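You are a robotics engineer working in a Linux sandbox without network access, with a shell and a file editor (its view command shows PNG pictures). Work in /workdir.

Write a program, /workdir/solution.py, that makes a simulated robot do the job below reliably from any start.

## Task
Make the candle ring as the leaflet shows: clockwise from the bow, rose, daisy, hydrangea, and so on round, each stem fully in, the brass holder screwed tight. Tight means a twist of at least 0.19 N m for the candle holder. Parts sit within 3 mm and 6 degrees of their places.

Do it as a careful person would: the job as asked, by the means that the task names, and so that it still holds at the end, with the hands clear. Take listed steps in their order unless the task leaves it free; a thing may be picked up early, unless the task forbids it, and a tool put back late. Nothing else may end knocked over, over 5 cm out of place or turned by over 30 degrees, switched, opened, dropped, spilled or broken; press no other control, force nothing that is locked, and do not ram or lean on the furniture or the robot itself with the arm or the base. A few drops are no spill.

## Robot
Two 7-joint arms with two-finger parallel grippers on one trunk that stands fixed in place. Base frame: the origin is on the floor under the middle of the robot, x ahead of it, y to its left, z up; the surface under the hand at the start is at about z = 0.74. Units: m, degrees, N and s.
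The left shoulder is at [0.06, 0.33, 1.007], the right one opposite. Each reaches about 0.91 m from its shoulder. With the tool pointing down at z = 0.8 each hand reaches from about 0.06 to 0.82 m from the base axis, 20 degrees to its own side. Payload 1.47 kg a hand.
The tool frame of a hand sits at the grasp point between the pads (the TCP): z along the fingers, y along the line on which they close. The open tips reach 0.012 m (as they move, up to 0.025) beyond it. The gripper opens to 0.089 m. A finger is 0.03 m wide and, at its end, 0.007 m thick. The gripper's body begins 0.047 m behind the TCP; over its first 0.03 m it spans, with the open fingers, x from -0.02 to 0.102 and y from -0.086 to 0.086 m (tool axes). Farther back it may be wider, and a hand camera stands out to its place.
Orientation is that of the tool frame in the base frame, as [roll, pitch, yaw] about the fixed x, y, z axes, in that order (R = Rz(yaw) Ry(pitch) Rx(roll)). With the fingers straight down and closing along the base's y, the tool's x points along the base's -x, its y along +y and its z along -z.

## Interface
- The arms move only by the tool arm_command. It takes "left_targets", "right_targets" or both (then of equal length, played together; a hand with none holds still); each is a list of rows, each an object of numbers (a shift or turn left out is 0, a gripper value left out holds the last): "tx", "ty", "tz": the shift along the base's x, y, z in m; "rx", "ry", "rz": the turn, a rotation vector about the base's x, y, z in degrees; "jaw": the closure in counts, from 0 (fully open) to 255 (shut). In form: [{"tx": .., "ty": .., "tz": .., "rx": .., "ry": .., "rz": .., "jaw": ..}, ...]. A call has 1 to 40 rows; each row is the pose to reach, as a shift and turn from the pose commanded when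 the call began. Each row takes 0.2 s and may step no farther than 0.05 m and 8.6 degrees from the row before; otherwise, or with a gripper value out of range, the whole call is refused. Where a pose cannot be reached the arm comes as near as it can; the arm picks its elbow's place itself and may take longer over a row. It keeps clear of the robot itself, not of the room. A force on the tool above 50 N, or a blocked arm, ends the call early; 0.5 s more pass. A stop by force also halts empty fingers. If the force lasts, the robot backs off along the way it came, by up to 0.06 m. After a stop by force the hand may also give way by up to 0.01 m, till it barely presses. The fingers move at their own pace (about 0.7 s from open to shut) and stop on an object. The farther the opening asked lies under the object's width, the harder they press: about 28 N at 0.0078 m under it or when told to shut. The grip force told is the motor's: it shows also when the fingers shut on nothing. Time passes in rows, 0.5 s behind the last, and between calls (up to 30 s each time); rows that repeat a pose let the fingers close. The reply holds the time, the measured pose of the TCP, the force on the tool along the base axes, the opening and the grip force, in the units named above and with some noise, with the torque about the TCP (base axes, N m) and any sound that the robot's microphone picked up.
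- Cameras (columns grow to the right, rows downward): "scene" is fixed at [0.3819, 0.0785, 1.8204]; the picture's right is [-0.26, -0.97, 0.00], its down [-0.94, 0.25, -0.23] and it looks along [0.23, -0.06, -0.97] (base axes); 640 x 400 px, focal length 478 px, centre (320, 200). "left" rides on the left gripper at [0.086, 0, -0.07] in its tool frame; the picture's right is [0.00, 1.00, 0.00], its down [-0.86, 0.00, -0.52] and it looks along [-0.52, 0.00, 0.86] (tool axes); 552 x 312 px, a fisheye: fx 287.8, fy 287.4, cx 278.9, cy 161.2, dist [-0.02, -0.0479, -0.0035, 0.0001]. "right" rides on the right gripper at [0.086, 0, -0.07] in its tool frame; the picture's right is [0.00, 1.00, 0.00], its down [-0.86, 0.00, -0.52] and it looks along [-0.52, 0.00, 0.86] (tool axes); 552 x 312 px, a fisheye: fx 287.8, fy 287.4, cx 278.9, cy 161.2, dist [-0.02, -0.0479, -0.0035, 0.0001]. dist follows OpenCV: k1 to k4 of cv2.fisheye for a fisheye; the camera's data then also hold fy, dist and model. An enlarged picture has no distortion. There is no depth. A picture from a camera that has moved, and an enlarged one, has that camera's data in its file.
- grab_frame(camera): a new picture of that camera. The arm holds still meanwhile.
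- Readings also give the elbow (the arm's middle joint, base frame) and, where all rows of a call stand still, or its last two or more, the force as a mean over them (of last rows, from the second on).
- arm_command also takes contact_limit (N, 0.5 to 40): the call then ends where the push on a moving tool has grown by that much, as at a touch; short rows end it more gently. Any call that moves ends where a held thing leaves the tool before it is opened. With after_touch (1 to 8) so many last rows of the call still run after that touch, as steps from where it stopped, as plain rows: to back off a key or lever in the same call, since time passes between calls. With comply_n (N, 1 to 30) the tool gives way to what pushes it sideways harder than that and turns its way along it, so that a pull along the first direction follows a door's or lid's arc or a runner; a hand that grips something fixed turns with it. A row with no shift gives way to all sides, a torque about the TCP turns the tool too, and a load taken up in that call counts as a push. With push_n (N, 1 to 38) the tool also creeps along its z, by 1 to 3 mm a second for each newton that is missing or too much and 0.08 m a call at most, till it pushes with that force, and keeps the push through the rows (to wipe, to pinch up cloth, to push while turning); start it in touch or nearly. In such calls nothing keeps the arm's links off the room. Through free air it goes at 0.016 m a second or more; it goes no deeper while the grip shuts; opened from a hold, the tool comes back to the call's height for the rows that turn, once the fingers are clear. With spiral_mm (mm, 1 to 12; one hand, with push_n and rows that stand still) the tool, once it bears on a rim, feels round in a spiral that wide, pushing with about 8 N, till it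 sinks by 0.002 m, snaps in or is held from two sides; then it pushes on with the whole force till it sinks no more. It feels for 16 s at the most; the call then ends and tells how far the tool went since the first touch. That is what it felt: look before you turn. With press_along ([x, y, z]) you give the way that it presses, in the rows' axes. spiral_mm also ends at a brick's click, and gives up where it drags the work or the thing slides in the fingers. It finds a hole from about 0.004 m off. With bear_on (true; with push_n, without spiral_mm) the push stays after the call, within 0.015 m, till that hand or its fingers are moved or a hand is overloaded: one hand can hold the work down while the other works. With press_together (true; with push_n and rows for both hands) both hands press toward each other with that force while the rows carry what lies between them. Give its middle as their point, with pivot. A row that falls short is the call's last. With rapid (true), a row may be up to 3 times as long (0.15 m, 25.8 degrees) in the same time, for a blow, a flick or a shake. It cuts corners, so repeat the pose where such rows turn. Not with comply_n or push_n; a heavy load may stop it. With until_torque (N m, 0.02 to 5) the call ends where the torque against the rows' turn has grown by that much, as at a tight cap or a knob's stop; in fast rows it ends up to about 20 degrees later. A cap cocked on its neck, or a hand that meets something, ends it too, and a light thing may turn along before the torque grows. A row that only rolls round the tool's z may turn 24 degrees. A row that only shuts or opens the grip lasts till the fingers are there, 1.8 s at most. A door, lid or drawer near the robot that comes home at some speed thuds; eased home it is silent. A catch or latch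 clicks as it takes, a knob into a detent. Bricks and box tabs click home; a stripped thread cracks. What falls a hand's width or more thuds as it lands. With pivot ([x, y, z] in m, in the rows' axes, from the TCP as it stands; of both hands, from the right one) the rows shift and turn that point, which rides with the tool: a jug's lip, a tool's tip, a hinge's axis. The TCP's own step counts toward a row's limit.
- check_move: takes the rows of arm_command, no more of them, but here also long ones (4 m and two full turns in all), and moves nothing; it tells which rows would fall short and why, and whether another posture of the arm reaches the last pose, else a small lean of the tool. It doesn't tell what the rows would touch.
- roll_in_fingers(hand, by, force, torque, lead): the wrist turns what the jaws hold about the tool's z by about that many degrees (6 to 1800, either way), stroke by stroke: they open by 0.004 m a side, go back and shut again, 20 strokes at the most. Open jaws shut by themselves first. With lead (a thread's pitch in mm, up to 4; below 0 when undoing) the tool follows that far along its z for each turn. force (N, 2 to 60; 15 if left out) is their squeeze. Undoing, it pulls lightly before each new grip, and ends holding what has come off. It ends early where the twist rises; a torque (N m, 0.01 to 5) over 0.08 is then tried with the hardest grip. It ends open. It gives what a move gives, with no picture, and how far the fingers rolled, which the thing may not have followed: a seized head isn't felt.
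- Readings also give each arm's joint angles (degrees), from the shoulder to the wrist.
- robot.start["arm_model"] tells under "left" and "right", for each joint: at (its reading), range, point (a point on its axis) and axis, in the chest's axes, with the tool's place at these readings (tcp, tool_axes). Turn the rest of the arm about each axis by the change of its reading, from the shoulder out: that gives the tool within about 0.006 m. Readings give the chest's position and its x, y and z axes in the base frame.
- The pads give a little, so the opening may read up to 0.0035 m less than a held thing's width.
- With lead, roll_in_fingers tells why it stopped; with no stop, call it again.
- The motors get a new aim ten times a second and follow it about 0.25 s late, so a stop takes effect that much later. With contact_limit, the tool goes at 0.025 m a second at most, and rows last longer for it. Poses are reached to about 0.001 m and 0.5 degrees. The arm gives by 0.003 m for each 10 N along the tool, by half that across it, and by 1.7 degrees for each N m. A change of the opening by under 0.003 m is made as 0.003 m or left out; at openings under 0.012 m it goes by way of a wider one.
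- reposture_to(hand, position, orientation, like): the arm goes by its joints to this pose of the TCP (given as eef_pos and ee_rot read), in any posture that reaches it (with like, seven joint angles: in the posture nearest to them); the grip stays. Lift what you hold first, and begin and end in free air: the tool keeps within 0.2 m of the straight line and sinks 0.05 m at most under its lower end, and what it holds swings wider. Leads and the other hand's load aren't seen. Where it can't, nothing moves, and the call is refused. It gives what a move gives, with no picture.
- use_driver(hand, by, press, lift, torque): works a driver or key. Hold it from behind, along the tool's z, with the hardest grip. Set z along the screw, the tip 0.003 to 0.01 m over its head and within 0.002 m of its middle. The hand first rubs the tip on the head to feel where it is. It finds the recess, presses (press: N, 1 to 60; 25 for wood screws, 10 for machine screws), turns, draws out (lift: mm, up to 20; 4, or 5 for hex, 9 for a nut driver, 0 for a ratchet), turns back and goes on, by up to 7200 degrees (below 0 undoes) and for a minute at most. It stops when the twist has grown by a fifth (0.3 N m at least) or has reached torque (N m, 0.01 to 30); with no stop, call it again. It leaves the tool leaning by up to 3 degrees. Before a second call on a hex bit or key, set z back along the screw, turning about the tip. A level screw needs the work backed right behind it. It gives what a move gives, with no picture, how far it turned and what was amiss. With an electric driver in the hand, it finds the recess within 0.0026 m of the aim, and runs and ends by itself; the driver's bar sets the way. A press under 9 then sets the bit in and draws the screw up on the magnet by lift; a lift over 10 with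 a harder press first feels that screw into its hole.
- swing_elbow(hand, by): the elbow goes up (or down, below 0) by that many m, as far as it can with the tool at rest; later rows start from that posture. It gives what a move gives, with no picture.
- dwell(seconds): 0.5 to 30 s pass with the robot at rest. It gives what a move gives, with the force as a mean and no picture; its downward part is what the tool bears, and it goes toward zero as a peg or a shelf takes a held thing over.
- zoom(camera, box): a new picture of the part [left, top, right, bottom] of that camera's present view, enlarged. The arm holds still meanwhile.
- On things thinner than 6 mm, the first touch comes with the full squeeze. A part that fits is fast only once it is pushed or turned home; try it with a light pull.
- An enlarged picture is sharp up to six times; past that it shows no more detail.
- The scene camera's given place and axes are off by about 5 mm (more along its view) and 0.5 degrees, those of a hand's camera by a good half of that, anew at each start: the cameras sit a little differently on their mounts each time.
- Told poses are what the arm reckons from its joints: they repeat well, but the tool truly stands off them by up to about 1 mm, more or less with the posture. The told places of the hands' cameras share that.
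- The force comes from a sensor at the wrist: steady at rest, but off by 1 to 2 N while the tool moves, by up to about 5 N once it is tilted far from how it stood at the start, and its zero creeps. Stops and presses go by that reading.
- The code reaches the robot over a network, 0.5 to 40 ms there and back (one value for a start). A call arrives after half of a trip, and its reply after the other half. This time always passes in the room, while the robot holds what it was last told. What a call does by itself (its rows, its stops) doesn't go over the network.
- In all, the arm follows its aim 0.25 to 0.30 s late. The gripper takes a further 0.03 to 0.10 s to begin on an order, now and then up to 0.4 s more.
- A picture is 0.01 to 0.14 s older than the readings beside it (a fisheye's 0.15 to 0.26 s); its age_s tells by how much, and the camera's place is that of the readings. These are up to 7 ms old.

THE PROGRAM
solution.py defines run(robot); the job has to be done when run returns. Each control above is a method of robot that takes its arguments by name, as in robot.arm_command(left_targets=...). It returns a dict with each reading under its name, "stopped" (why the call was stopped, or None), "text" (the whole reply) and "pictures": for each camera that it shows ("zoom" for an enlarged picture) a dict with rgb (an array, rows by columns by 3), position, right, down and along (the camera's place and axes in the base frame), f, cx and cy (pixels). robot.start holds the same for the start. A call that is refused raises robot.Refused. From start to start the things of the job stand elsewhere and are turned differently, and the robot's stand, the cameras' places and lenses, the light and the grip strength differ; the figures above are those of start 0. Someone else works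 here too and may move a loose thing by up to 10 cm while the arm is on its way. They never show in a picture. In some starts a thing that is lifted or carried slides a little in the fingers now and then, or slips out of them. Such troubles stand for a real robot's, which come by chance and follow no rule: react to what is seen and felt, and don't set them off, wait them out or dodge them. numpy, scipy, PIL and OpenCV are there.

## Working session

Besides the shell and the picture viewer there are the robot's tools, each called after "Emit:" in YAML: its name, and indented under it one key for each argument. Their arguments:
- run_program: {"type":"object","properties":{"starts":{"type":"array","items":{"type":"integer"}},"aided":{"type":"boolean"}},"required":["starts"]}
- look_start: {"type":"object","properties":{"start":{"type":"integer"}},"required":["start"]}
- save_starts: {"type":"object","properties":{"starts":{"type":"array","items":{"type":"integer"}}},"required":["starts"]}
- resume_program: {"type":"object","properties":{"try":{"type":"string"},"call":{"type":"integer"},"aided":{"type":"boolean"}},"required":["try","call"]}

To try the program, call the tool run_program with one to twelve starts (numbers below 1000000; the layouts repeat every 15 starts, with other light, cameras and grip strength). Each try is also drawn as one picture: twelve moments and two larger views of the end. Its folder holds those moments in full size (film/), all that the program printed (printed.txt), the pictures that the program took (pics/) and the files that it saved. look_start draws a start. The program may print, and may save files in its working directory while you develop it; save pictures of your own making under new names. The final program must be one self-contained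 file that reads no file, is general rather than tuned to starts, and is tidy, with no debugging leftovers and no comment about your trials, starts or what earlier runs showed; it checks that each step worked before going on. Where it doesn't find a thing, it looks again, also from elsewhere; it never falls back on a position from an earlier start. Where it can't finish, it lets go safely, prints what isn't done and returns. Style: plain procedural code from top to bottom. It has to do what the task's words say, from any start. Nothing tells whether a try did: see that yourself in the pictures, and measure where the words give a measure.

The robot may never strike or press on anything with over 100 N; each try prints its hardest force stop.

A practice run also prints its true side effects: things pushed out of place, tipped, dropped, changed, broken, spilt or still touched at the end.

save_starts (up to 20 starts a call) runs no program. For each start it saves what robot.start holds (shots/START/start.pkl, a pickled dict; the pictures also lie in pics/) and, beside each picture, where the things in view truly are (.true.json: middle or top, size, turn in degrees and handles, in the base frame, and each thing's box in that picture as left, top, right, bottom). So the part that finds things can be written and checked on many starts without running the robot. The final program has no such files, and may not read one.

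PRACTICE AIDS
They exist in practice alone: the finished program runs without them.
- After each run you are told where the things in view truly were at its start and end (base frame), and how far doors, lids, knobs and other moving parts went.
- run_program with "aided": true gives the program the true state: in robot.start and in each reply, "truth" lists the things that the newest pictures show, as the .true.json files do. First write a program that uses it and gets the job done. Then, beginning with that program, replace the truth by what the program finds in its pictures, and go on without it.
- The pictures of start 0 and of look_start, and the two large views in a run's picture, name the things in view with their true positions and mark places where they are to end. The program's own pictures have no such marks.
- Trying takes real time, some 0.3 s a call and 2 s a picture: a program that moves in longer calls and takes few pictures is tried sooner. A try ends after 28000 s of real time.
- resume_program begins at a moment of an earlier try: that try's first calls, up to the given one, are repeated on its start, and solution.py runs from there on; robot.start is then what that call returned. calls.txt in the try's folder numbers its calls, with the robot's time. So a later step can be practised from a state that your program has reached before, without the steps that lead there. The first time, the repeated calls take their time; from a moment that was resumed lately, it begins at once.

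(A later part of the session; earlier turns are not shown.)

```bash
cd /workdir && for s in 0 10 11 6 7 8 9; do echo "== $s"; grep -B6 -A1 "spiral" runs/015_start$s/log.txt | grep -E "JOB|close|grip|held|touch|spiral|after" | cut -c1-118 | sed -e 's/stopped in row.*//' -e 's/gap 0.0[0-9]* //' | grep -v JOB | awk '{$1="";print}' | head -36; done | head -150
```

```text
== 0
 #35 close rose [-3.4 -4.2] err [-2.2 1.1] tilt 0 foot 0.74
 #37 grip rose inhand [2.6 -0.2 0.3] tilt 0 yaw 6 track [-0.4 -0.2 0.1]
 #39 held rose inhand [2.6 0.2 0.7] tilt 0 yaw 66 track [0.2 -0.5 0.7]
 #39 touch [0.7 -0.1 16.5] [-0.3 -0.8 0.5]
 #39 spiral [-0.7 -1.4 -0.6] [-0.1 -1.3 1.2]
 #40 after 12 [-1.7 -0.1] high [-0.6] [-0.7 0.8] tilt 0 foot 0.753 ring [-0.6 0.3] tilt 0 foot 0.74
 #101 close candle [-0.1 -1.6] err [0.6 -0.5] tilt 0 foot 0.74
 #103 grip candle inhand [-0.8 -0.1 1.0] tilt 0 yaw -12 track [-0.7 -0.6 -0.1]
 #105 held candle inhand [-0.7 -0.3 1.2] tilt 0 yaw -24 track [0.1 0.1 -0.3]
 #105 touch [-0.5 0.1 6.0] [-0.3 0.3 -0.6]
 #105 spiral [-2.0 2.3 -0.1] [ 1.1 -0.1 0. ]
 #106 after 11 None high [-0.1] [1.3 -0.7] tilt 0 foot 0.768 ring [1.3 -0.7] tilt 0 foot 0.74
== 10
 #39 close rose [-2.0 -1.0] err [-0.9 3.1] tilt 0 foot 0.74
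 #41 grip rose inhand [-0.3 -0.9 0.8] tilt 1 yaw 30 track [-0.3 -0.2 -0.3]
 #43 held rose inhand [-0.4 -1.2 0.0] tilt 1 yaw 30 track [-0.4 0.4 -0.5]
 #43 touch [0.2 0.2 17.4] [ 0.4 -0.2 -0.2]
 #43 spiral [-1.3 -1.8 -0.3] [ 1.6 -1. -0.2]
 #44 after 13 [-0.4 1.2] high [-0.3] [-0.2 2.8] tilt 0 foot 0.753 ring [-1.3 3.1] tilt 0 foot 0.74
 #63 close daisy [-0.4 -1.0] err [-1.3 2.0] tilt 0 foot 0.74
 #65 grip daisy inhand [0.3 -0.8 -0.0] tilt 1 yaw 24 track [-0.3 0.6 0.5]
 #67 held daisy inhand [1.8 -1.0 -0.5] tilt 1 yaw -6 track [-0.2 0.5 -0.1]
 #67 touch [0.1 0.3 18.1] [ 0.1 -0.8 -0.3]
 #67 spiral [-1.0 -0.8 0.4] [ 0.2 -1. 0.6]
 #68 after 13 [-0.9 -0.6] high [0.4] [0.3 2.6] tilt 0 foot 0.753 ring [-0.2 3.7] tilt 0 foot 0.74
 #111 close candle [-0.4 -1.5] err [1.6 -0.4] tilt 0 foot 0.74
 #113 grip candle inhand [-1.7 -0.3 0.2] tilt 0 yaw -24 track [0.1 -0.0 -0.2]
 #115 held candle inhand [-1.9 -0.6 -3.5] tilt 1 yaw -24 track [0.0 0.3 -0.5]
 #115 touch [0.3 -0.2 3.7] [0.4 0. 0.1]
 #115 spiral [-3.2 -0.3 4.1] [10.1 2.2 6.9]
 #116 after 11 None high [4.1] [2.2 -0.5] tilt 0 foot 0.768 ring [2.2 0.5] tilt 0 foot 0.74
 #117 close chimney [-0.3 -3.4] err [2.0 0.8] tilt 0 foot 0.74
 #119 grip chimney inhand [-1.0 -1.0 -0.7] tilt 0 yaw -42 track [0.5 0.2 0.7]
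 #121 held chimney inhand [-1.3 -0.1 -1.3] tilt 0 yaw -24 track [-0.1 -0.2 0.3]
 #121 touch [0.3 -0.3 12.6] [-0.3 -0.1 0.4]
 #121 spiral [-4.3 0.6 11.2] [-1. -0.5 7.7]
 #122 after 11 None high [11.2] [2.0 0.8] tilt 0 foot 0.768 ring [2.0 0.8] tilt 0 foot 0.74
== 11
 #23 close bow [-0.0 0.4] err [-0.7 -1.4] tilt 0 foot 0.74
 #25 grip bow inhand [0.6 1.1 0.5] tilt 1 yaw -6 track [-0.0 0.3 -0.0]
 #27 held bow inhand [-0.3 -0.1 -2.1] tilt 1 yaw -30 track [0.5 -0.4 -0.4]
 #27 touch [1.0 0.7 18.3] [-0.2 0.3 0.5]
 #27 spiral [-2.1 3.2 2.5] [0.2 0.6 0.8]
 #28 after 13 [-0.2 0.0] high [2.5] [-0.6 -1.8] tilt 0 foot 0.753 ring [-0.1 -2.3] tilt 0 foot 0.74
 #109 close hydrangea [-1.2 -0.5] err [-1.4 0.2] tilt 0 foot 0.741
 #111 grip hydrangea inhand [1.7 0.1 1.4] tilt 1 yaw 12 track [-0.3 0.3 0.1]
 #113 held hydrangea inhand [1.8 -0.0 0.7] tilt 1 yaw 18 track [-0.1 0.1 -0.2]
 #113 touch [0.1 0.1 16.1] [ 0.2 -0.3 1.3]
 #113 spiral [-2.6 -2.9 -0.9] [-0.2 -0.1 1.4]
 #114 after 11 [-0.1 0.7] high [-0.9] [-1.3 0.1] tilt 0 foot 0.753 ring [-0.9 -0.4] tilt 0 foot 0.74
 #127 close hydrangea [-0.5 1.8] err [-0.5 -0.6] tilt 0 foot 0.74
 #129 grip hydrangea inhand [0.4 0.8 0.7] tilt 1 yaw -24 track [-0.2 0.1 -0.2]
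 #131 held hydrangea inhand [0.3 1.7 2.4] tilt 1 yaw -60 track [-0.2 -0.2 0.1]
 #131 touch [-0.5 -0.1 13.7] [-0.5 0.5 0.2]
 #131 spiral [-0.8 0.2 -2.0] [-0.3 0.2 0.8]
 #132 after 12 [-1.0 -0.1] high [-2.0] [0.9 -1.8] tilt 0 foot 0.753 ring [0.4 -1.6] tilt 0 foot 0.74
== 6
 #16 close holder [-3.3 1.2] err n/a
 #18 grip holder inhand n/a yaw -54 track [-0.2 -0.2 0.6]
 #20 held holder inhand n/a yaw -30 track [0.3 0.1 0.4]
 #20 touch [1.0 0.1 3.3] [ 0.3 -0.8 0. ]
 #20 spiral [1.2 1.5 0.1] [ 0.1 -0.7 0.8]
 #21 after 11 None high [0.1] n/a ring [0.1 -1.0] tilt 0 foot 0.74
 #23 close bow [-5.3 1.2] err [0.1 -2.6] tilt 0 foot 0.74
 #25 grip bow inhand [-0.3 0.3 0.5] tilt 2 yaw 0 track [0.2 0.3 0.0]
 #27 held bow inhand [0.8 0.8 -0.0] tilt 2 yaw -30 track [0.1 -0.2 0.5]
 #27 touch [0.2 -0.2 16.8] [ 0.5 -0.4 0.1]
 #27 spiral [-0.3 0.5 0.3] [ 0. -0.4 0.6]
 #28 after 13 [0.2 -0.3] high [0.3] [-0.7 -0.6] tilt 0 foot 0.753 ring [-0.2 -0.6] tilt 0 foot 0.74
 #41 close rose [-2.0 0.6] err [0.2 1.7] tilt 0 foot 0.74
 #43 grip rose inhand [0.3 -0.2 0.8] tilt 0 yaw 36 track [-0.6 -0.7 -0.4]
 #45 held rose inhand [0.2 0.1 0.3] tilt 0 yaw 66 track [0.6 0.2 0.2]
 #45 touch [1.2 -0.1 16.8] [-1.2 -0.8 0.2]
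 #45 spiral [-0.3 -1.3 -0.5] [-0.8 0.2 0.1]
 #46 after 12 [-1.2 0.8] high [-0.5] [1.3 0.8] tilt 0 foot 0.753 ring [0.8 0.7] tilt 0 foot 0.74
 #47 close rose [-7.3 1.3] err [-0.6 -0.7] tilt 0 foot 0.74
 #49 grip rose inhand [-0.1 0.6 0.3] tilt 1 yaw -6 track [-0.3 0.1 0.2]
 #51 held rose inhand [0.3 -0.3 0.1] tilt 0 yaw -24 track [0.3 -0.0 0.4]
 #51 touch [-0.1 0.2 15.9] [ 0.3 -0.5 0.5]
 #51 spiral [-0.9 0.3 -0.1] [ 0.2 -0.9 1.7]
 #52 after 8 [0.0 0.9] high [-0.1] [-0.0 -2.3] tilt 0 foot 0.753 ring [-0.2 -2.0] tilt 0 foot 0.74
 #65 close daisy [-4.6 1.6] err [0.3 -1.5] tilt 0 foot 0.74
 #67 grip daisy inhand [-0.2 0.5 1.4] tilt 0 yaw -12 track [-0.3 -0.1 -0.8]
 #69 held daisy inhand [-0.8 -0.2 1.3] tilt 0 yaw -18 track [0.4 -0.2 0.3]
 #69 touch [-0.5 0.4 13.5] [ 0.6 -0.7 0. ]
 #69 spiral [-2.9 0.8 -1.1] [ 0.7 -0.8 1.4]
 #70 after 11 [-1.1 0.2] high [-1.1] [1.2 -0.1] tilt 0 foot 0.753 ring [0.9 -0.1] tilt 0 foot 0.74
 #71 close daisy [0.0 0.9] err [0.4 0.0] tilt 0 foot 0.74
 #73 grip daisy inhand [0.1 -0.2 0.8] tilt 0 yaw -6 track [-0.5 0.2 -0.3]
 #75 held daisy inhand [1.0 -0.0 0.4] tilt 0 yaw 60 track [-0.0 0.4 0.1]
 #75 touch [-0.1 -0.2 14.8] [-0.6 0.2 -0.5]
 #75 spiral [-3.1 -2.8 -0.7] [-0.5 0.2 0.3]
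 #76 after 12 [-1.0 -0.3] high [-0.7] [1.9 0.9] tilt 0 foot 0.753 ring [1.7 1.6] tilt 0 foot 0.74
== 7
 #16 close holder [1.8 -2.0] err n/a
 #18 grip holder inhand n/a yaw -12 track [-0.1 0.3 -0.1]
 #20 held holder inhand n/a yaw 24 track [-0.6 0.1 0.1]
 #20 touch [-0.1 0.4 2.8] [ 0.2 0.2 -0.2]
 #20 spiral [-0.6 1.4 2.7] [0.6 0.8 5.9]
 #21 after 11 None high [2.7] n/a ring [-0.1 -1.7] tilt 0 foot 0.74
 #47 close rose [-4.6 -2.4] err [0.1 -0.2] tilt 0 foot 0.74
 #49 grip rose inhand [0.2 -0.2 -0.8] tilt 0 yaw -18 track [-0.3 0.4 0.3]
 #51 held rose inhand [0.6 -0.5 -0.3] tilt 0 yaw -24 track [0.3 -0.2 0.8]
 #51 touch [-0.6 -0.7 15.7] [-0.3 0.2 -0.2]
 #51 spiral [-5.0 0.9 0.4] [-1.9 0.6 0.9]
 #52 after 11 [-1.3 -0.6] high [0.4] [1.1 0.4] tilt 0 foot 0.753 ring [1.1 0.0] tilt 0 foot 0.74
 #95 close hydrangea [-2.3 -3.2] err [0.7 0.7] tilt 0 foot 0.74
 #97 grip hydrangea inhand [-0.8 0.2 0.2] tilt 1 yaw -12 track [0.0 -0.0 0.3]
 #99 held hydrangea inhand [0.5 -0.3 -2.5] tilt 0 yaw -72 track [0.2 0.5 -0.0]
 #99 touch [-0.1 -0.5 2.3] [ 0.7 -0.3 0.5]
 #99 spiral [-3.5 0.2 2.3] [0.9 0. 0.5]
 #100 after 11 [-1.6 -0.0] high [2.3] [2.4 0.6] tilt 0 foot 0.753 ring [2.2 0.7] tilt 0 foot 0.74
 #101 close candle [-3.6 -4.0] err [0.5 -0.2] tilt 0 foot 0.74
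 #103 grip candle inhand [-0.6 0.5 -0.3] tilt 1 yaw -12 track [0.0 0.6 0.3]
 #105 held candle inhand [-0.1 1.4 -0.3] tilt 2 yaw -36 track [0.4 0.7 0.3]
 #105 touch [0.4 0.3 8.8] [ 0.6 -0.1 0.3]
 #105 spiral [3.7 -5.8 1.7] [ 0.7 -0.2 1.2]
 #106 after 11 None high [1.7] [0.3 0.3] tilt 0 foot 0.768 ring [0.3 0.3] tilt 0 foot 0.74
 #107 close chimney [1.0 -2.0] err [0.1 -1.1] tilt 0 foot 0.74
 #109 grip chimney inhand [0.2 -0.0 0.2] tilt 0 yaw 0 track [-0.3 0.1 -0.2]
 #111 held chimney inhand [0.8 0.2 0.2] tilt 0 yaw 24 track [0.0 -0.6 -0.2]
 #111 touch [-0.2 0.4 11.7] [-0.3 0.3 0. ]
 #111 spiral [-1.7 3.5 -0.3] [-0.1 -0.8 0.7]
 #112 after 11 None high [-0.3] [0.5 -2.2] tilt 0 foot 0.768 ring [0.5 -1.2] tilt 0 foot 0.74
== 8
 #16 close holder [-2.8 0.7] err n/a
 #18 grip holder inhand n/a yaw -42 track [-0.6 0.4 -0.0]
 #20 held holder inhand n/a yaw 24 track [0.1 0.3 -0.3]
 #20 touch [0.4 0.1 2.9] [ 0.1 -0.1 0. ]
 #20 spiral [-1.9 1.4 -0.6] [-0.1 0. 0.5]
 #21 after 11 None high [-0.6] n/a ring [0.7 -0.2] tilt 0 foot 0.74
 #47 close rose [-4.1 -1.5] err [0.1 2.2] tilt 0 foot 0.74
 #49 grip rose inhand [1.0 -1.1 0.5] tilt 1 yaw -12 track [0.1 0.1 -0.0]
 #51 held rose inhand [1.2 -0.6 0.2] tilt 1 yaw -30 track [0.0 0.0 0.3]
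 #51 touch [-0.8 -0.3 14.8] [-1.4 0.6 -0.5]
 #51 spiral [-5.4 4.9 -0.3] [ 0.2 -2.3 5.5]
 #52 after 12 [-1.1 1.9] high [-0.3] [1.2 0.8] tilt 0 foot 0.753 ring [1.4 1.7] tilt 0 foot 0.74
 #101 close candle [-2.6 0.2] err [0.3 -0.5] tilt 0 foot 0.74
 #103 grip candle inhand [0.5 -0.2 0.3] tilt 0 yaw 24 track [-0.9 -0.5 -0.3]
 #105 held candle inhand [1.0 0.2 0.2] tilt 0 yaw 24 track [-0.2 0.4 0.7]
 #105 touch [-0.5 -0.2 6.5] [-0.4 0.1 -0.2]
 #105 spiral [-0.3 -2.1 -0.1] [-0.4 4.4 7.8]
 #106 after 11 None high [-0.1] [1.2 -1.1] tilt 0 foot 0.768 ring [1.2 -0.1] tilt 0 foot 0.74
 #107 close chimney [-4.8 0.6] err [0.7 0.6] tilt 0 foot 0.74
 #109 grip chimney inhand [-0.3 -0.0 0.2] tilt 0 yaw 12 track [-0.4 -0.5 -0.3]
 #111 held chimney inhand [0.1 -0.6 0.0] tilt 0 yaw 24 track [0.8 -0.0 0.9]
 #111 touch [0.5 -0.3 11.8] [0.2 0.2 0.6]
 #111 spiral [-1.5 1.9 0.1] [ 0.2 -0.2 1.1]
 #112 after 11 None high [0.1] [1.1 0.2] tilt 0 foot 0.768 ring [1.1 1.2] tilt 0 foot 0.74
```

Emit:
run_program:
  starts: [30,31,32,33,34,35,36,37,38,39,42,43]
  aided: true

```text
start 30: the program ran to its end; ended at 683 s after 453 calls; force stops 0; side effects: none; picture: runs/016_start30/film.png
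truly, at the start (base frame, m): moss ring base middle [0.655, 0.033, 0.756], turned -88.0 degrees; daisy pick middle [0.516, 0.269, 0.763], turned 85.0 degrees; rose pick middle [0.587, 0.344, 0.763], turned 25.0 degrees; hydrangea pick middle [0.658, 0.441, 0.763], turned 72.0 degrees; bow pick middle [0.494, 0.011, 0.763], turned -5.0 degrees; rose pick middle [0.817, 0.096, 0.763], turned -99.0 degrees; daisy pick middle [0.858, 0.331, 0.763], turned -130.0 degrees; hydrangea pick middle [0.501, 0.185, 0.763], turned 37.0 degrees; rose pick middle [0.816, -0.055, 0.763], turned -49.0 degrees; hydrangea pick middle [0.591, -0.358, 0.763], turned 174.0 degrees; daisy pick middle [0.449, -0.239, 0.763], turned -48.0 degrees; daisy pick middle [0.773, -0.277, 0.763], turned 26.0 degrees; hydrangea pick middle [0.696, -0.194, 0.764], turned -79.0 degrees; rose pick middle [0.477, -0.298, 0.763], turned 61.0 degrees; battery candle middle [0.573, 0.208, 0.778], turned 16.0 degrees; candle chimney middle [0.701, -0.39, 0.784], turned 95.0 degrees
truly, at the end (base frame, m): moss ring base middle [0.655, 0.033, 0.756], turned -88.0 degrees; daisy pick middle [0.318, 0.192, 0.763], turned 117.0 degrees; rose pick middle [0.683, 0.117, 0.776], turned 5.0 degrees; hydrangea pick middle [0.74, 0.057, 0.776], turned -12.0 degrees; bow pick middle [0.567, 0.03, 0.776], turned 1.0 degrees; rose pick middle [0.741, 0.014, 0.776], turned -105.0 degrees; daisy pick middle [0.718, 0.093, 0.776], turned -161.0 degrees; hydrangea pick middle [0.641, 0.12, 0.776], turned 61.0 degrees; rose pick middle [0.647, -0.055, 0.776], turned -45.0 degrees; hydrangea pick middle [0.579, -0.011, 0.776], turned -66.0 degrees; daisy pick middle [0.608, -0.041, 0.776], turned -60.0 degrees; daisy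 pick middle [0.603, 0.104, 0.776], turned 60.0 degrees; hydrangea pick middle [0.689, -0.048, 0.776], turned -67.0 degrees; rose pick middle [0.576, 0.071, 0.776], turned 111.0 degrees; battery candle middle [0.655, 0.033, 0.806], turned 4.0 degrees; candle chimney middle [0.655, 0.033, 0.812], turned 132.0 degrees
cpu 57 fitted 15

start 31: the program ran to its end; ended at 728 s after 480 calls; force stops 0; side effects: none; picture: runs/016_start31/film.png
truly, at the start (base frame, m): moss ring base middle [0.704, 0.057, 0.756], turned -94.0 degrees; daisy pick middle [0.854, 0.508, 0.763], turned -49.0 degrees; rose pick middle [0.634, 0.27, 0.763], turned 26.0 degrees; hydrangea pick middle [0.558, 0.334, 0.763], turned 111.0 degrees; bow pick middle [0.659, 0.394, 0.763], turned -67.0 degrees; rose pick middle [0.488, 0.35, 0.763], turned 45.0 degrees; daisy pick middle [0.894, 0.307, 0.763], turned -132.0 degrees; hydrangea pick middle [0.625, 0.484, 0.763], turned 179.0 degrees; rose pick middle [0.454, -0.214, 0.763], turned -49.0 degrees; hydrangea pick middle [0.728, -0.34, 0.763], turned 166.0 degrees; daisy pick middle [0.799, -0.32, 0.763], turned -44.0 degrees; daisy pick middle [0.655, -0.315, 0.763], turned -172.0 degrees; hydrangea pick middle [0.556, -0.181, 0.763], turned 32.0 degrees; rose pick middle [0.538, -0.028, 0.763], turned 96.0 degrees; battery candle middle [0.5, 0.172, 0.778], turned 155.0 degrees; candle chimney middle [0.639, -0.141, 0.784], turned 177.0 degrees
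truly, at the end (base frame, m): moss ring base middle [0.704, 0.057, 0.756], turned -94.0 degrees; daisy pick middle [0.774, 0.11, 0.776], turned -97.0 degrees; rose pick middle [0.741, 0.136, 0.776], turned 15.0 degrees; hydrangea pick middle [0.791, 0.071, 0.776], turned 51.0 degrees; bow pick middle [0.616, 0.063, 0.776], turned -98.0 degrees; rose pick middle [0.629, 0.103, 0.776], turned -45.0 degrees; daisy pick middle [0.766, -0.006, 0.776], turned -156.0 degrees; hydrangea pick middle [0.7, 0.144, 0.776], turned 162.0 degrees; rose pick middle [0.413, -0.136, 0.756], turned 8.0 degrees; hydrangea pick middle [0.73, -0.027, 0.776], turned -170.0 degrees; daisy pick middle [0.659, 0.133, 0.776], turned -3.0 degrees; daisy pick middle [0.649, -0.011, 0.776], turned -141.0 degrees; hydrangea pick middle [0.624, 0.021, 0.776], turned 129.0 degrees; rose pick middle [0.538, -0.028, 0.763], turned 96.0 degrees; battery candle middle [0.704, 0.056, 0.806], turned 148.0 degrees; candle chimney middle [0.704, 0.057, 0.812], turned -160.0 degrees
cpu 61 fitted 14

start 32: the program ran to its end; ended at 651 s after 427 calls; force stops 0; side effects: none; picture: runs/016_start32/film.png
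truly, at the start (base frame, m): moss ring base middle [0.672, 0.107, 0.756], turned -93.0 degrees; daisy pick middle [0.822, 0.382, 0.763], turned 90.0 degrees; rose pick middle [0.55, 0.339, 0.763], turned 63.0 degrees; hydrangea pick middle [0.576, 0.27, 0.763], turned 81.0 degrees; bow pick middle [0.481, 0.194, 0.763], turned -109.0 degrees; rose pick middle [0.534, 0.506, 0.763], turned -125.0 degrees; daisy pick middle [0.421, 0.225, 0.763], turned 17.0 degrees; hydrangea pick middle [0.606, 0.456, 0.763], turned 66.0 degrees; rose pick middle [0.834, -0.152, 0.763], turned -40.0 degrees; hydrangea pick middle [0.509, 0.088, 0.763], turned 60.0 degrees; daisy pick middle [0.43, -0.023, 0.763], turned -126.0 degrees; daisy pick middle [0.577, -0.06, 0.763], turned 112.0 degrees; hydrangea pick middle [0.511, -0.114, 0.763], turned 67.0 degrees; rose pick middle [0.785, -0.282, 0.763], turned -47.0 degrees; battery candle middle [0.801, 0.48, 0.778], turned 134.0 degrees; candle chimney middle [0.603, -0.237, 0.784], turned 90.0 degrees
truly, at the end (base frame, m): moss ring base middle [0.673, 0.107, 0.756], turned -94.0 degrees; daisy pick middle [0.735, 0.045, 0.776], turned -169.0 degrees; rose pick middle [0.597, 0.153, 0.776], turned -27.0 degrees; hydrangea pick middle [0.668, 0.196, 0.776], turned 92.0 degrees; bow pick middle [0.585, 0.112, 0.776], turned -115.0 degrees; rose pick middle [0.709, 0.188, 0.776], turned -154.0 degrees; daisy pick middle [0.627, 0.183, 0.776], turned 65.0 degrees; hydrangea pick middle [0.592, 0.071, 0.776], turned -13.0 degrees; rose pick middle [0.757, 0.081, 0.776], turned -20.0 degrees; hydrangea pick middle [0.759, 0.123, 0.776], turned 12.0 degrees; daisy pick middle [0.742, 0.162, 0.776], turned -112.0 degrees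; daisy pick middle [0.618, 0.038, 0.776], turned 118.0 degrees; hydrangea pick middle [0.699, 0.023, 0.776], turned 56.0 degrees; rose pick middle [0.656, 0.02, 0.776], turned -23.0 degrees; battery candle middle [0.672, 0.107, 0.806], turned 104.0 degrees; candle chimney middle [0.554, -0.313, 0.764], turned 149.0 degrees
cpu 41 fitted 16

start 33: the program ran to its end; ended at 753 s after 492 calls; force stops 0; side effects: none; picture: runs/016_start33/film.png
truly, at the start (base frame, m): moss ring base middle [0.708, -0.021, 0.756], turned -89.0 degrees; daisy pick middle [0.859, 0.267, 0.763], turned -28.0 degrees; rose pick middle [0.47, 0.088, 0.763], turned 137.0 degrees; hydrangea pick middle [0.619, 0.397, 0.763], turned 14.0 degrees; bow pick middle [0.487, -0.025, 0.763], turned -127.0 degrees; rose pick middle [0.721, 0.435, 0.763], turned 92.0 degrees; daisy pick middle [0.604, 0.292, 0.763], turned -84.0 degrees; hydrangea pick middle [0.773, 0.204, 0.764], turned -90.0 degrees; rose pick middle [0.641, -0.312, 0.763], turned 107.0 degrees; hydrangea pick middle [0.488, -0.119, 0.763], turned -164.0 degrees; daisy pick middle [0.519, -0.255, 0.763], turned 3.0 degrees; daisy pick middle [0.835, -0.206, 0.763], turned 50.0 degrees; hydrangea pick middle [0.649, -0.416, 0.763], turned -32.0 degrees; rose pick middle [0.874, -0.311, 0.763], turned -87.0 degrees; battery candle middle [0.605, 0.207, 0.778], turned 39.0 degrees; candle chimney middle [0.47, -0.187, 0.784], turned -14.0 degrees
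truly, at the end (base frame, m): moss ring base middle [0.705, -0.023, 0.756], turned -88.0 degrees; daisy pick middle [0.769, 0.037, 0.776], turned -50.0 degrees; rose pick middle [0.626, 0.014, 0.776], turned 82.0 degrees; hydrangea pick middle [0.691, 0.063, 0.776], turned 14.0 degrees; bow pick middle [0.617, -0.026, 0.776], turned -133.0 degrees; rose pick middle [0.733, 0.06, 0.776], turned 62.0 degrees; daisy pick middle [0.652, 0.047, 0.776], turned -11.0 degrees; hydrangea pick middle [0.79, 0.002, 0.776], turned -144.0 degrees; rose pick middle [0.698, -0.111, 0.776], turned 124.0 degrees; hydrangea pick middle [0.629, -0.068, 0.776], turned 100.0 degrees; daisy pick middle [0.658, -0.097, 0.776], turned 10.0 degrees; daisy pick middle [0.773, -0.078, 0.776], turned 93.0 degrees; hydrangea pick middle [0.74, -0.104, 0.776], turned 0.0 degrees; rose pick middle [0.791, -0.041, 0.776], turned -62.0 degrees; battery candle middle [0.705, -0.023, 0.806], turned 27.0 degrees; candle chimney middle [0.705, -0.024, 0.812], turned -8.0 degrees
cpu 38 fitted 16

start 34: the program ran to its end; ended at 634 s after 411 calls; force stops 0; side effects: none; picture: runs/016_start34/film.png
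truly, at the start (base frame, m): moss ring base middle [0.667, 0.063, 0.756], turned -87.0 degrees; daisy pick middle [0.603, 0.348, 0.763], turned 132.0 degrees; rose pick middle [0.853, 0.447, 0.763], turned 117.0 degrees; hydrangea pick middle [0.667, 0.304, 0.764], turned -90.0 degrees; bow pick middle [0.481, 0.226, 0.763], turned 134.0 degrees; rose pick middle [0.705, 0.491, 0.763], turned -143.0 degrees; daisy pick middle [0.606, 0.267, 0.763], turned -58.0 degrees; hydrangea pick middle [0.523, 0.323, 0.763], turned -125.0 degrees; rose pick middle [0.506, -0.03, 0.763], turned 166.0 degrees; hydrangea pick middle [0.366, -0.065, 0.763], turned -172.0 degrees; daisy pick middle [0.471, -0.258, 0.763], turned -121.0 degrees; daisy pick middle [0.5, 0.039, 0.763], turned -145.0 degrees; hydrangea pick middle [0.595, -0.129, 0.763], turned 6.0 degrees; rose pick middle [0.899, -0.118, 0.763], turned 148.0 degrees; battery candle middle [0.481, 0.169, 0.778], turned 7.0 degrees; candle chimney middle [0.556, -0.197, 0.784], turned -67.0 degrees
truly, at the end (base frame, m): moss ring base middle [0.662, 0.062, 0.756], turned -88.0 degrees; daisy pick middle [0.61, 0.133, 0.776], turned 169.0 degrees; rose pick middle [0.749, 0.045, 0.776], turned 121.0 degrees; hydrangea pick middle [0.586, 0.019, 0.776], turned -161.0 degrees; bow pick middle [0.575, 0.059, 0.776], turned 164.0 degrees; rose pick middle [0.691, 0.145, 0.776], turned -175.0 degrees; daisy pick middle [0.726, 0.123, 0.776], turned -76.0 degrees; hydrangea pick middle [0.649, 0.149, 0.776], turned -113.0 degrees; rose pick middle [0.583, 0.1, 0.776], turned 123.0 degrees; hydrangea pick middle [0.747, 0.086, 0.776], turned 170.0 degrees; daisy pick middle [0.731, 0.007, 0.776], turned -79.0 degrees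; daisy pick middle [0.615, -0.012, 0.776], turned -139.0 degrees; hydrangea pick middle [0.697, -0.019, 0.776], turned -36.0 degrees; rose pick middle [0.655, -0.025, 0.776], turned 165.0 degrees; battery candle middle [0.663, 0.062, 0.806], turned 2.0 degrees; candle chimney middle [0.662, 0.062, 0.812], turned -43.0 degrees
cpu 48 fitted 16

start 35: the program ran to its end; ended at 672 s after 434 calls; force stops 0; side effects: none; picture: runs/016_start35/film.png
truly, at the start (base frame, m): moss ring base middle [0.693, 0.077, 0.756], turned -93.0 degrees; daisy pick middle [0.617, 0.34, 0.763], turned 90.0 degrees; rose pick middle [0.44, 0.249, 0.763], turned -22.0 degrees; hydrangea pick middle [0.52, 0.179, 0.763], turned -90.0 degrees; bow pick middle [0.549, 0.356, 0.763], turned 91.0 degrees; rose pick middle [0.669, 0.5, 0.763], turned -66.0 degrees; daisy pick middle [0.815, 0.345, 0.763], turned 150.0 degrees; hydrangea pick middle [0.732, 0.305, 0.764], turned -92.0 degrees; rose pick middle [0.411, -0.046, 0.763], turned -135.0 degrees; hydrangea pick middle [0.496, -0.038, 0.763], turned 6.0 degrees; daisy pick middle [0.581, -0.345, 0.763], turned 37.0 degrees; daisy pick middle [0.533, -0.101, 0.763], turned -78.0 degrees; hydrangea pick middle [0.603, -0.124, 0.763], turned 10.0 degrees; rose pick middle [0.535, -0.229, 0.763], turned 107.0 degrees; battery candle middle [0.576, 0.282, 0.778], turned 54.0 degrees; candle chimney middle [0.454, -0.177, 0.784], turned 19.0 degrees
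truly, at the end (base frame, m): moss ring base middle [0.693, 0.077, 0.756], turned -93.0 degrees; daisy pick middle [0.647, 0.152, 0.776], turned 113.0 degrees; rose pick middle [0.777, 0.052, 0.776], turned -35.0 degrees; hydrangea pick middle [0.779, 0.094, 0.776], turned -152.0 degrees; bow pick middle [0.605, 0.082, 0.776], turned 82.0 degrees; rose pick middle [0.727, 0.158, 0.776], turned -96.0 degrees; daisy pick middle [0.761, 0.132, 0.776], turned 120.0 degrees; hydrangea pick middle [0.687, 0.165, 0.776], turned -86.0 degrees; rose pick middle [0.617, 0.122, 0.776], turned -176.0 degrees; hydrangea pick middle [0.613, 0.04, 0.776], turned -20.0 degrees; daisy pick middle [0.639, 0.008, 0.776], turned 32.0 degrees; daisy pick middle [0.756, 0.016, 0.776], turned -55.0 degrees; hydrangea pick middle [0.72, -0.006, 0.776], turned 3.0 degrees; rose pick middle [0.678, -0.009, 0.776], turned 125.0 degrees; battery candle middle [0.693, 0.077, 0.806], turned 43.0 degrees; candle chimney middle [0.692, 0.077, 0.812], turned 54.0 degrees
cpu 49 fitted 16

start 36: the program ran to its end; ended at 689 s after 441 calls; force stops 0; side effects: none; picture: runs/016_start36/film.png
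truly, at the start (base frame, m): moss ring base middle [0.666, 0.021, 0.756], turned -84.0 degrees; daisy pick middle [0.609, 0.367, 0.763], turned -178.0 degrees; rose pick middle [0.481, 0.107, 0.763], turned -102.0 degrees; hydrangea pick middle [0.556, 0.366, 0.763], turned 92.0 degrees; bow pick middle [0.842, 0.368, 0.763], turned 49.0 degrees; rose pick middle [0.595, 0.293, 0.763], turned 56.0 degrees; daisy pick middle [0.54, 0.223, 0.763], turned -77.0 degrees; hydrangea pick middle [0.495, 0.392, 0.763], turned 30.0 degrees; rose pick middle [0.428, -0.052, 0.763], turned 44.0 degrees; hydrangea pick middle [0.546, -0.23, 0.763], turned 85.0 degrees; daisy pick middle [0.491, 0.049, 0.763], turned 156.0 degrees; daisy pick middle [0.778, -0.368, 0.763], turned 143.0 degrees; hydrangea pick middle [0.438, -0.263, 0.763], turned -89.0 degrees; rose pick middle [0.485, -0.172, 0.763], turned -56.0 degrees; battery candle middle [0.604, 0.214, 0.778], turned -123.0 degrees; candle chimney middle [0.583, -0.311, 0.784], turned -111.0 degrees
truly, at the end (base frame, m): moss ring base middle [0.664, 0.021, 0.756], turned -83.0 degrees; daisy pick middle [0.723, 0.086, 0.776], turned 157.0 degrees; rose pick middle [0.686, 0.106, 0.776], turned -84.0 degrees; hydrangea pick middle [0.644, 0.107, 0.776], turned 97.0 degrees; bow pick middle [0.578, 0.011, 0.776], turned 18.0 degrees; rose pick middle [0.752, 0.01, 0.776], turned 39.0 degrees; daisy pick middle [0.607, 0.087, 0.776], turned -23.0 degrees; hydrangea pick middle [0.747, 0.051, 0.776], turned -43.0 degrees; rose pick middle [0.664, -0.067, 0.776], turned 33.0 degrees; hydrangea pick middle [0.705, -0.057, 0.776], turned 115.0 degrees; daisy pick middle [0.623, -0.057, 0.776], turned 166.0 degrees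; daisy pick middle [0.737, -0.03, 0.776], turned -152.0 degrees; hydrangea pick middle [0.592, -0.028, 0.776], turned -159.0 degrees; rose pick middle [0.583, 0.052, 0.776], turned -8.0 degrees; battery candle middle [0.665, 0.021, 0.806], turned -135.0 degrees; candle chimney middle [0.664, 0.022, 0.812], turned -79.0 degrees
cpu 52 fitted 16

start 37: the program ran to its end; ended at 659 s after 423 calls; force stops 0; side effects: none; picture: runs/016_start37/film.png
truly, at the start (base frame, m): moss ring base middle [0.682, -0.075, 0.756], turned -91.0 degrees; daisy pick middle [0.655, 0.284, 0.764], turned -90.0 degrees; rose pick middle [0.774, 0.116, 0.763], turned 168.0 degrees; hydrangea pick middle [0.607, 0.395, 0.763], turned -179.0 degrees; bow pick middle [0.693, 0.348, 0.763], turned -87.0 degrees; rose pick middle [0.562, 0.129, 0.763], turned -3.0 degrees; daisy pick middle [0.441, -0.039, 0.763], turned -115.0 degrees; hydrangea pick middle [0.851, 0.195, 0.763], turned 58.0 degrees; rose pick middle [0.493, -0.261, 0.763], turned -112.0 degrees; hydrangea pick middle [0.694, -0.313, 0.764], turned -86.0 degrees; daisy pick middle [0.405, -0.311, 0.763], turned 28.0 degrees; daisy pick middle [0.462, -0.145, 0.763], turned 45.0 degrees; hydrangea pick middle [0.829, -0.353, 0.763], turned -90.0 degrees; rose pick middle [0.53, -0.364, 0.763], turned 36.0 degrees; battery candle middle [0.577, 0.222, 0.778], turned 52.0 degrees; candle chimney middle [0.606, -0.347, 0.784], turned 150.0 degrees
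truly, at the end (base frame, m): moss ring base middle [0.681, -0.076, 0.756], turned -91.0 degrees; daisy pick middle [0.748, -0.018, 0.776], turned -106.0 degrees; rose pick middle [0.714, 0.005, 0.776], turned 163.0 degrees; hydrangea pick middle [0.672, 0.012, 0.776], turned -180.0 degrees; bow pick middle [0.594, -0.075, 0.776], turned -122.0 degrees; rose pick middle [0.604, -0.035, 0.776], turned -49.0 degrees; daisy pick middle [0.633, -0.003, 0.776], turned -122.0 degrees; hydrangea pick middle [0.767, -0.056, 0.776], turned -1.0 degrees; rose pick middle [0.67, -0.164, 0.776], turned -99.0 degrees; hydrangea pick middle [0.603, -0.116, 0.776], turned -151.0 degrees; daisy pick middle [0.747, -0.136, 0.776], turned 69.0 degrees; daisy pick middle [0.631, -0.148, 0.776], turned 16.0 degrees; hydrangea pick middle [0.712, -0.159, 0.776], turned -72.0 degrees; rose pick middle [0.767, -0.099, 0.776], turned 61.0 degrees; battery candle middle [0.682, -0.076, 0.806], turned 28.0 degrees; candle chimney middle [0.682, -0.076, 0.812], turned 177.0 degrees
cpu 43 fitted 16

start 38: the program ran to its end; ended at 647 s after 418 calls; force stops 0; side effects: none; picture: runs/016_start38/film.png
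truly, at the start (base frame, m): moss ring base middle [0.66, -0.08, 0.756], turned -90.0 degrees; daisy pick middle [0.545, 0.264, 0.763], turned 12.0 degrees; rose pick middle [0.849, 0.173, 0.763], turned 66.0 degrees; hydrangea pick middle [0.5, 0.073, 0.763], turned 172.0 degrees; bow pick middle [0.65, 0.091, 0.764], turned -96.0 degrees; rose pick middle [0.444, 0.096, 0.763], turned 39.0 degrees; daisy pick middle [0.453, -0.032, 0.763], turned -176.0 degrees; hydrangea pick middle [0.845, 0.293, 0.763], turned 150.0 degrees; rose pick middle [0.493, -0.297, 0.763], turned -57.0 degrees; hydrangea pick middle [0.535, -0.444, 0.763], turned 149.0 degrees; daisy pick middle [0.803, -0.297, 0.763], turned 158.0 degrees; daisy pick middle [0.801, -0.429, 0.763], turned 58.0 degrees; hydrangea pick middle [0.501, -0.23, 0.763], turned 153.0 degrees; rose pick middle [0.506, -0.377, 0.763], turned 76.0 degrees; battery candle middle [0.449, -0.164, 0.778], turned 142.0 degrees; candle chimney middle [0.577, -0.245, 0.784], turned -86.0 degrees
truly, at the end (base frame, m): moss ring base middle [0.66, -0.081, 0.756], turned -90.0 degrees; daisy pick middle [0.61, -0.008, 0.776], turned 53.0 degrees; rose pick middle [0.691, 0.001, 0.776], turned 46.0 degrees; hydrangea pick middle [0.649, 0.006, 0.776], turned -154.0 degrees; bow pick middle [0.572, -0.081, 0.776], turned -109.0 degrees; rose pick middle [0.582, -0.04, 0.776], turned -13.0 degrees; daisy pick middle [0.61, -0.152, 0.776], turned 148.0 degrees; hydrangea pick middle [0.745, -0.06, 0.776], turned 78.0 degrees; rose pick middle [0.745, -0.102, 0.776], turned -45.0 degrees; hydrangea pick middle [0.582, -0.121, 0.776], turned 102.0 degrees; daisy pick middle [0.726, -0.139, 0.776], turned -148.0 degrees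; daisy pick middle [0.726, -0.022, 0.776], turned 41.0 degrees; hydrangea pick middle [0.691, -0.163, 0.776], turned 171.0 degrees; rose pick middle [0.65, -0.168, 0.776], turned 99.0 degrees; battery candle middle [0.66, -0.08, 0.806], turned 143.0 degrees; candle chimney middle [0.659, -0.08, 0.812], turned -73.0 degrees
cpu 39 fitted 16

start 39: the program ran to its end; ended at 698 s after 429 calls; force stops 0; side effects: none; picture: runs/016_start39/film.png
truly, at the start (base frame, m): moss ring base middle [0.685, -0.036, 0.756], turned -93.0 degrees; daisy pick middle [0.529, 0.291, 0.763], turned 24.0 degrees; rose pick middle [0.594, 0.132, 0.763], turned 128.0 degrees; hydrangea pick middle [0.667, 0.204, 0.764], turned -90.0 degrees; bow pick middle [0.419, 0.071, 0.763], turned -127.0 degrees; rose pick middle [0.812, 0.215, 0.763], turned -145.0 degrees; daisy pick middle [0.577, 0.431, 0.763], turned 179.0 degrees; hydrangea pick middle [0.723, 0.204, 0.764], turned -90.0 degrees; rose pick middle [0.834, -0.327, 0.763], turned -81.0 degrees; hydrangea pick middle [0.506, -0.07, 0.763], turned 36.0 degrees; daisy pick middle [0.587, -0.375, 0.763], turned -19.0 degrees; daisy pick middle [0.727, -0.439, 0.763], turned -37.0 degrees; hydrangea pick middle [0.808, -0.21, 0.763], turned -19.0 degrees; rose pick middle [0.432, -0.174, 0.763], turned -160.0 degrees; battery candle middle [0.461, 0.244, 0.778], turned 132.0 degrees; candle chimney middle [0.454, -0.351, 0.784], turned -177.0 degrees
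truly, at the end (base frame, m): moss ring base middle [0.681, -0.035, 0.756], turned -91.0 degrees; daisy pick middle [0.633, 0.039, 0.776], turned 60.0 degrees; rose pick middle [0.605, 0.008, 0.776], turned 48.0 degrees; hydrangea pick middle [0.767, -0.015, 0.776], turned -148.0 degrees; bow pick middle [0.594, -0.033, 0.776], turned -125.0 degrees; rose pick middle [0.714, 0.047, 0.776], turned -160.0 degrees; daisy pick middle [0.748, 0.022, 0.776], turned 136.0 degrees; hydrangea pick middle [0.603, -0.074, 0.776], turned -135.0 degrees; rose pick middle [0.766, -0.057, 0.776], turned -56.0 degrees; hydrangea pick middle [0.711, -0.117, 0.776], turned 26.0 degrees; daisy pick middle [0.631, -0.106, 0.776], turned -19.0 degrees; daisy pick middle [0.747, -0.093, 0.776], turned 25.0 degrees; hydrangea pick middle [0.672, 0.053, 0.776], turned -26.0 degrees; rose pick middle [0.67, -0.121, 0.776], turned -163.0 degrees; battery candle middle [0.682, -0.035, 0.806], turned 120.0 degrees; candle chimney middle [0.681, -0.034, 0.812], turned -156.0 degrees
cpu 50 fitted 16

start 42: the program ran to its end; ended at 701 s after 480 calls; force stops 0; side effects: none; picture: runs/016_start42/film.png
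truly, at the start (base frame, m): moss ring base middle [0.683, 0.028, 0.756], turned -2.0 degrees; daisy pick middle [0.793, 0.204, 0.763], turned 16.0 degrees; rose pick middle [0.419, 0.237, 0.763], turned 34.0 degrees; hydrangea pick middle [0.658, 0.444, 0.763], turned -176.0 degrees; bow pick middle [0.568, 0.213, 0.763], turned 90.0 degrees; rose pick middle [0.564, 0.329, 0.763], turned 36.0 degrees; daisy pick middle [0.509, 0.132, 0.763], turned 9.0 degrees; hydrangea pick middle [0.784, 0.414, 0.763], turned -30.0 degrees; rose pick middle [0.536, -0.249, 0.763], turned 95.0 degrees; hydrangea pick middle [0.507, -0.025, 0.763], turned -85.0 degrees; daisy pick middle [0.793, -0.219, 0.763], turned -21.0 degrees; daisy pick middle [0.794, -0.122, 0.763], turned 1.0 degrees; hydrangea pick middle [0.723, -0.214, 0.764], turned -90.0 degrees; rose pick middle [0.591, -0.254, 0.763], turned -101.0 degrees; battery candle middle [0.78, 0.311, 0.778], turned -98.0 degrees; candle chimney middle [0.679, -0.396, 0.784], turned 105.0 degrees
truly, at the end (base frame, m): moss ring base middle [0.682, 0.029, 0.756], turned -1.0 degrees; daisy pick middle [0.742, 0.093, 0.776], turned -13.0 degrees; rose pick middle [0.705, 0.113, 0.776], turned 26.0 degrees; hydrangea pick middle [0.609, -0.019, 0.776], turned 117.0 degrees; bow pick middle [0.595, 0.02, 0.776], turned 75.0 degrees; rose pick middle [0.585, 0.406, 0.752], turned 58.0 degrees; daisy pick middle [0.626, 0.096, 0.776], turned 69.0 degrees; hydrangea pick middle [0.765, 0.058, 0.776], turned -98.0 degrees; rose pick middle [0.601, 0.062, 0.776], turned 148.0 degrees; hydrangea pick middle [0.663, 0.115, 0.776], turned -35.0 degrees; daisy pick middle [0.639, -0.049, 0.776], turned -32.0 degrees; daisy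 pick middle [0.754, -0.024, 0.776], turned 8.0 degrees; hydrangea pick middle [0.721, -0.051, 0.776], turned -80.0 degrees; rose pick middle [0.68, -0.06, 0.776], turned -81.0 degrees; battery candle middle [0.683, 0.028, 0.806], turned -122.0 degrees; candle chimney middle [0.682, 0.028, 0.812], turned 137.0 degrees
cpu 65 fitted 15

start 43: the program ran to its end; ended at 685 s after 431 calls; force stops 0; side effects: none; picture: runs/016_start43/film.png
truly, at the start (base frame, m): moss ring base middle [0.67, 0.032, 0.756], turned -91.0 degrees; daisy pick middle [0.572, 0.428, 0.763], turned 62.0 degrees; rose pick middle [0.589, 0.336, 0.763], turned 151.0 degrees; hydrangea pick middle [0.478, 0.288, 0.763], turned -11.0 degrees; bow pick middle [0.802, 0.32, 0.763], turned 59.0 degrees; rose pick middle [0.564, 0.188, 0.763], turned 110.0 degrees; daisy pick middle [0.813, 0.233, 0.763], turned 84.0 degrees; hydrangea pick middle [0.748, 0.46, 0.763], turned -96.0 degrees; rose pick middle [0.537, -0.312, 0.763], turned 41.0 degrees; hydrangea pick middle [0.734, -0.363, 0.763], turned -75.0 degrees; daisy pick middle [0.487, -0.077, 0.763], turned 86.0 degrees; daisy pick middle [0.489, 0.0, 0.763], turned -122.0 degrees; hydrangea pick middle [0.403, -0.175, 0.763], turned -123.0 degrees; rose pick middle [0.89, -0.266, 0.763], turned -37.0 degrees; battery candle middle [0.479, 0.226, 0.778], turned 71.0 degrees; candle chimney middle [0.598, -0.155, 0.784], turned -72.0 degrees
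truly, at the end (base frame, m): moss ring base middle [0.668, 0.033, 0.756], turned -90.0 degrees; daisy pick middle [0.618, 0.106, 0.776], turned 84.0 degrees; rose pick middle [0.7, 0.115, 0.776], turned 133.0 degrees; hydrangea pick middle [0.658, 0.121, 0.776], turned 44.0 degrees; bow pick middle [0.58, 0.033, 0.776], turned 29.0 degrees; rose pick middle [0.59, 0.074, 0.776], turned 38.0 degrees; daisy pick middle [0.734, 0.091, 0.776], turned 60.0 degrees; hydrangea pick middle [0.754, 0.053, 0.776], turned -179.0 degrees; rose pick middle [0.657, -0.055, 0.776], turned 67.0 degrees; hydrangea pick middle [0.698, -0.049, 0.776], turned -57.0 degrees; daisy pick middle [0.733, -0.026, 0.776], turned 103.0 degrees; daisy pick middle [0.617, -0.039, 0.776], turned -122.0 degrees; hydrangea pick middle [0.589, -0.007, 0.776], turned -32.0 degrees; rose pick middle [0.753, 0.012, 0.776], turned -21.0 degrees; battery candle middle [0.668, 0.033, 0.806], turned 58.0 degrees; candle chimney middle [0.668, 0.033, 0.812], turned -53.0 degrees
cpu 42 fitted 16
```

```bash
cd /workdir && for s in 30 31 32 33 34 35 36 37 38 39 42 43; do echo "== $s: $(grep -c spiral runs/016_start$s/log.txt) spirals"; grep -h -E "STOP|SOUND|survey|CRASH" runs/016_start$s/log.txt | cut -c1-130 | tail -n +2 | head -4; done; tail -14 runs/016_start32/log.txt | cut -c1-150
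```

```text
== 30: 0 spirals
403 #59 SOUND 250 thud, thud, thud, thud
420 #68 survey 8 hy hy hy hy da da ch ca [654.0 34.3]
492 #88 survey 6 hy hy hy hy ch ca [654.1 34.1]
512 #96 survey 6 hy hy hy hy ch ca [653.9 34.4]
== 31: 1 spirals
338 #41 SOUND 197 thud, thud, thud
340 #42 SOUND 199 thud
358 #50 survey 12 ro ro hy hy hy hy da da da da ch ca [704.4 57.2]
393 #60 survey 12 ro ro hy hy hy hy da da da da ch ca [704.1 57.4]
== 32: 3 spirals
614 #109 STOP 416 arm_command stopped in row 6 (right hand): the held thing left the tool; the commanded pose is now the measured 
614 #109 SOUND 416 thud
== 33: 7 spirals
== 34: 4 spirals
== 35: 3 spirals
== 36: 4 spirals
94 #25 survey 16 ho ro ro ro ro hy hy hy hy bo da da da da ch ca [666.1 21.7]
== 37: 2 spirals
== 38: 1 spirals
== 39: 6 spirals
== 42: 1 spirals
361 #47 SOUND 213 thud, thud
380 #56 survey 11 ro hy hy hy hy da da da da ch ca [682.1 29.0]
412 #66 survey 11 ro hy hy hy hy da da da da ch ca [681.9 29.0]
444 #76 survey 11 ro hy hy hy hy da da da da ch ca [681.8 29.0]
== 43: 4 spirals
594 #105   held candle inhand [0.6 0.5 0.5] tilt 0 gap 0.0317 yaw -18 track [-0.0 -0.5 0.5]
596 #105   touch [0.4 -0.3 -0.1] [ 0.5  0.1 -0.1] stopped in row 1 (left hand): the force on the tool changed by as much
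600 #106   after 11 None high [-0.1] [-0.4 0.5] tilt 0 foot 0.768 ring [-0.4 0.5] tilt 0 foot 0.74
600 #106 JOB ('chimney', None, 'right', 22, 22, '[607.2 -234.0]')
610 #107   close chimney [-3.1 -2.6] err [1.1 0.4] tilt 0 foot 0.74
611 #108   score chimney 0.85414565
614 #109   grip chimney inhand [-0.8 0.4 -0.4] tilt 0 gap 0.0469 yaw 12 track [-0.2 0.4 0.4]
614 #109 STOP 416 arm_command stopped in row 6 (right hand): the held thing left the tool; the commanded pose is now the measured one
614 #109 SOUND 416 thud
616 #110   ring 13 False [0.0 0.0] [0.0 4.0] tilt 0 foot 0.74 176.8
619 #111   held chimney inhand [-346.4 -271.6 -132.3] tilt 90 gap 0.0 yaw 36 track [0.1 -0.3 0.3]
623 #111   touch [-0.1 0.3 14.2] [-0.3  0.2 -0.3] stopped in row 3 (right hand): the force on the tool changed by as muc
640 #111   spiral [-3.7 -4.3 11.4] [-0.4  0.   7.5] 
645 #112   after 11 None high [11.4] [120.0 421.0] tilt 90 foot 0.733 ring [1.0 1.0] tilt 0 foot 0.74
```

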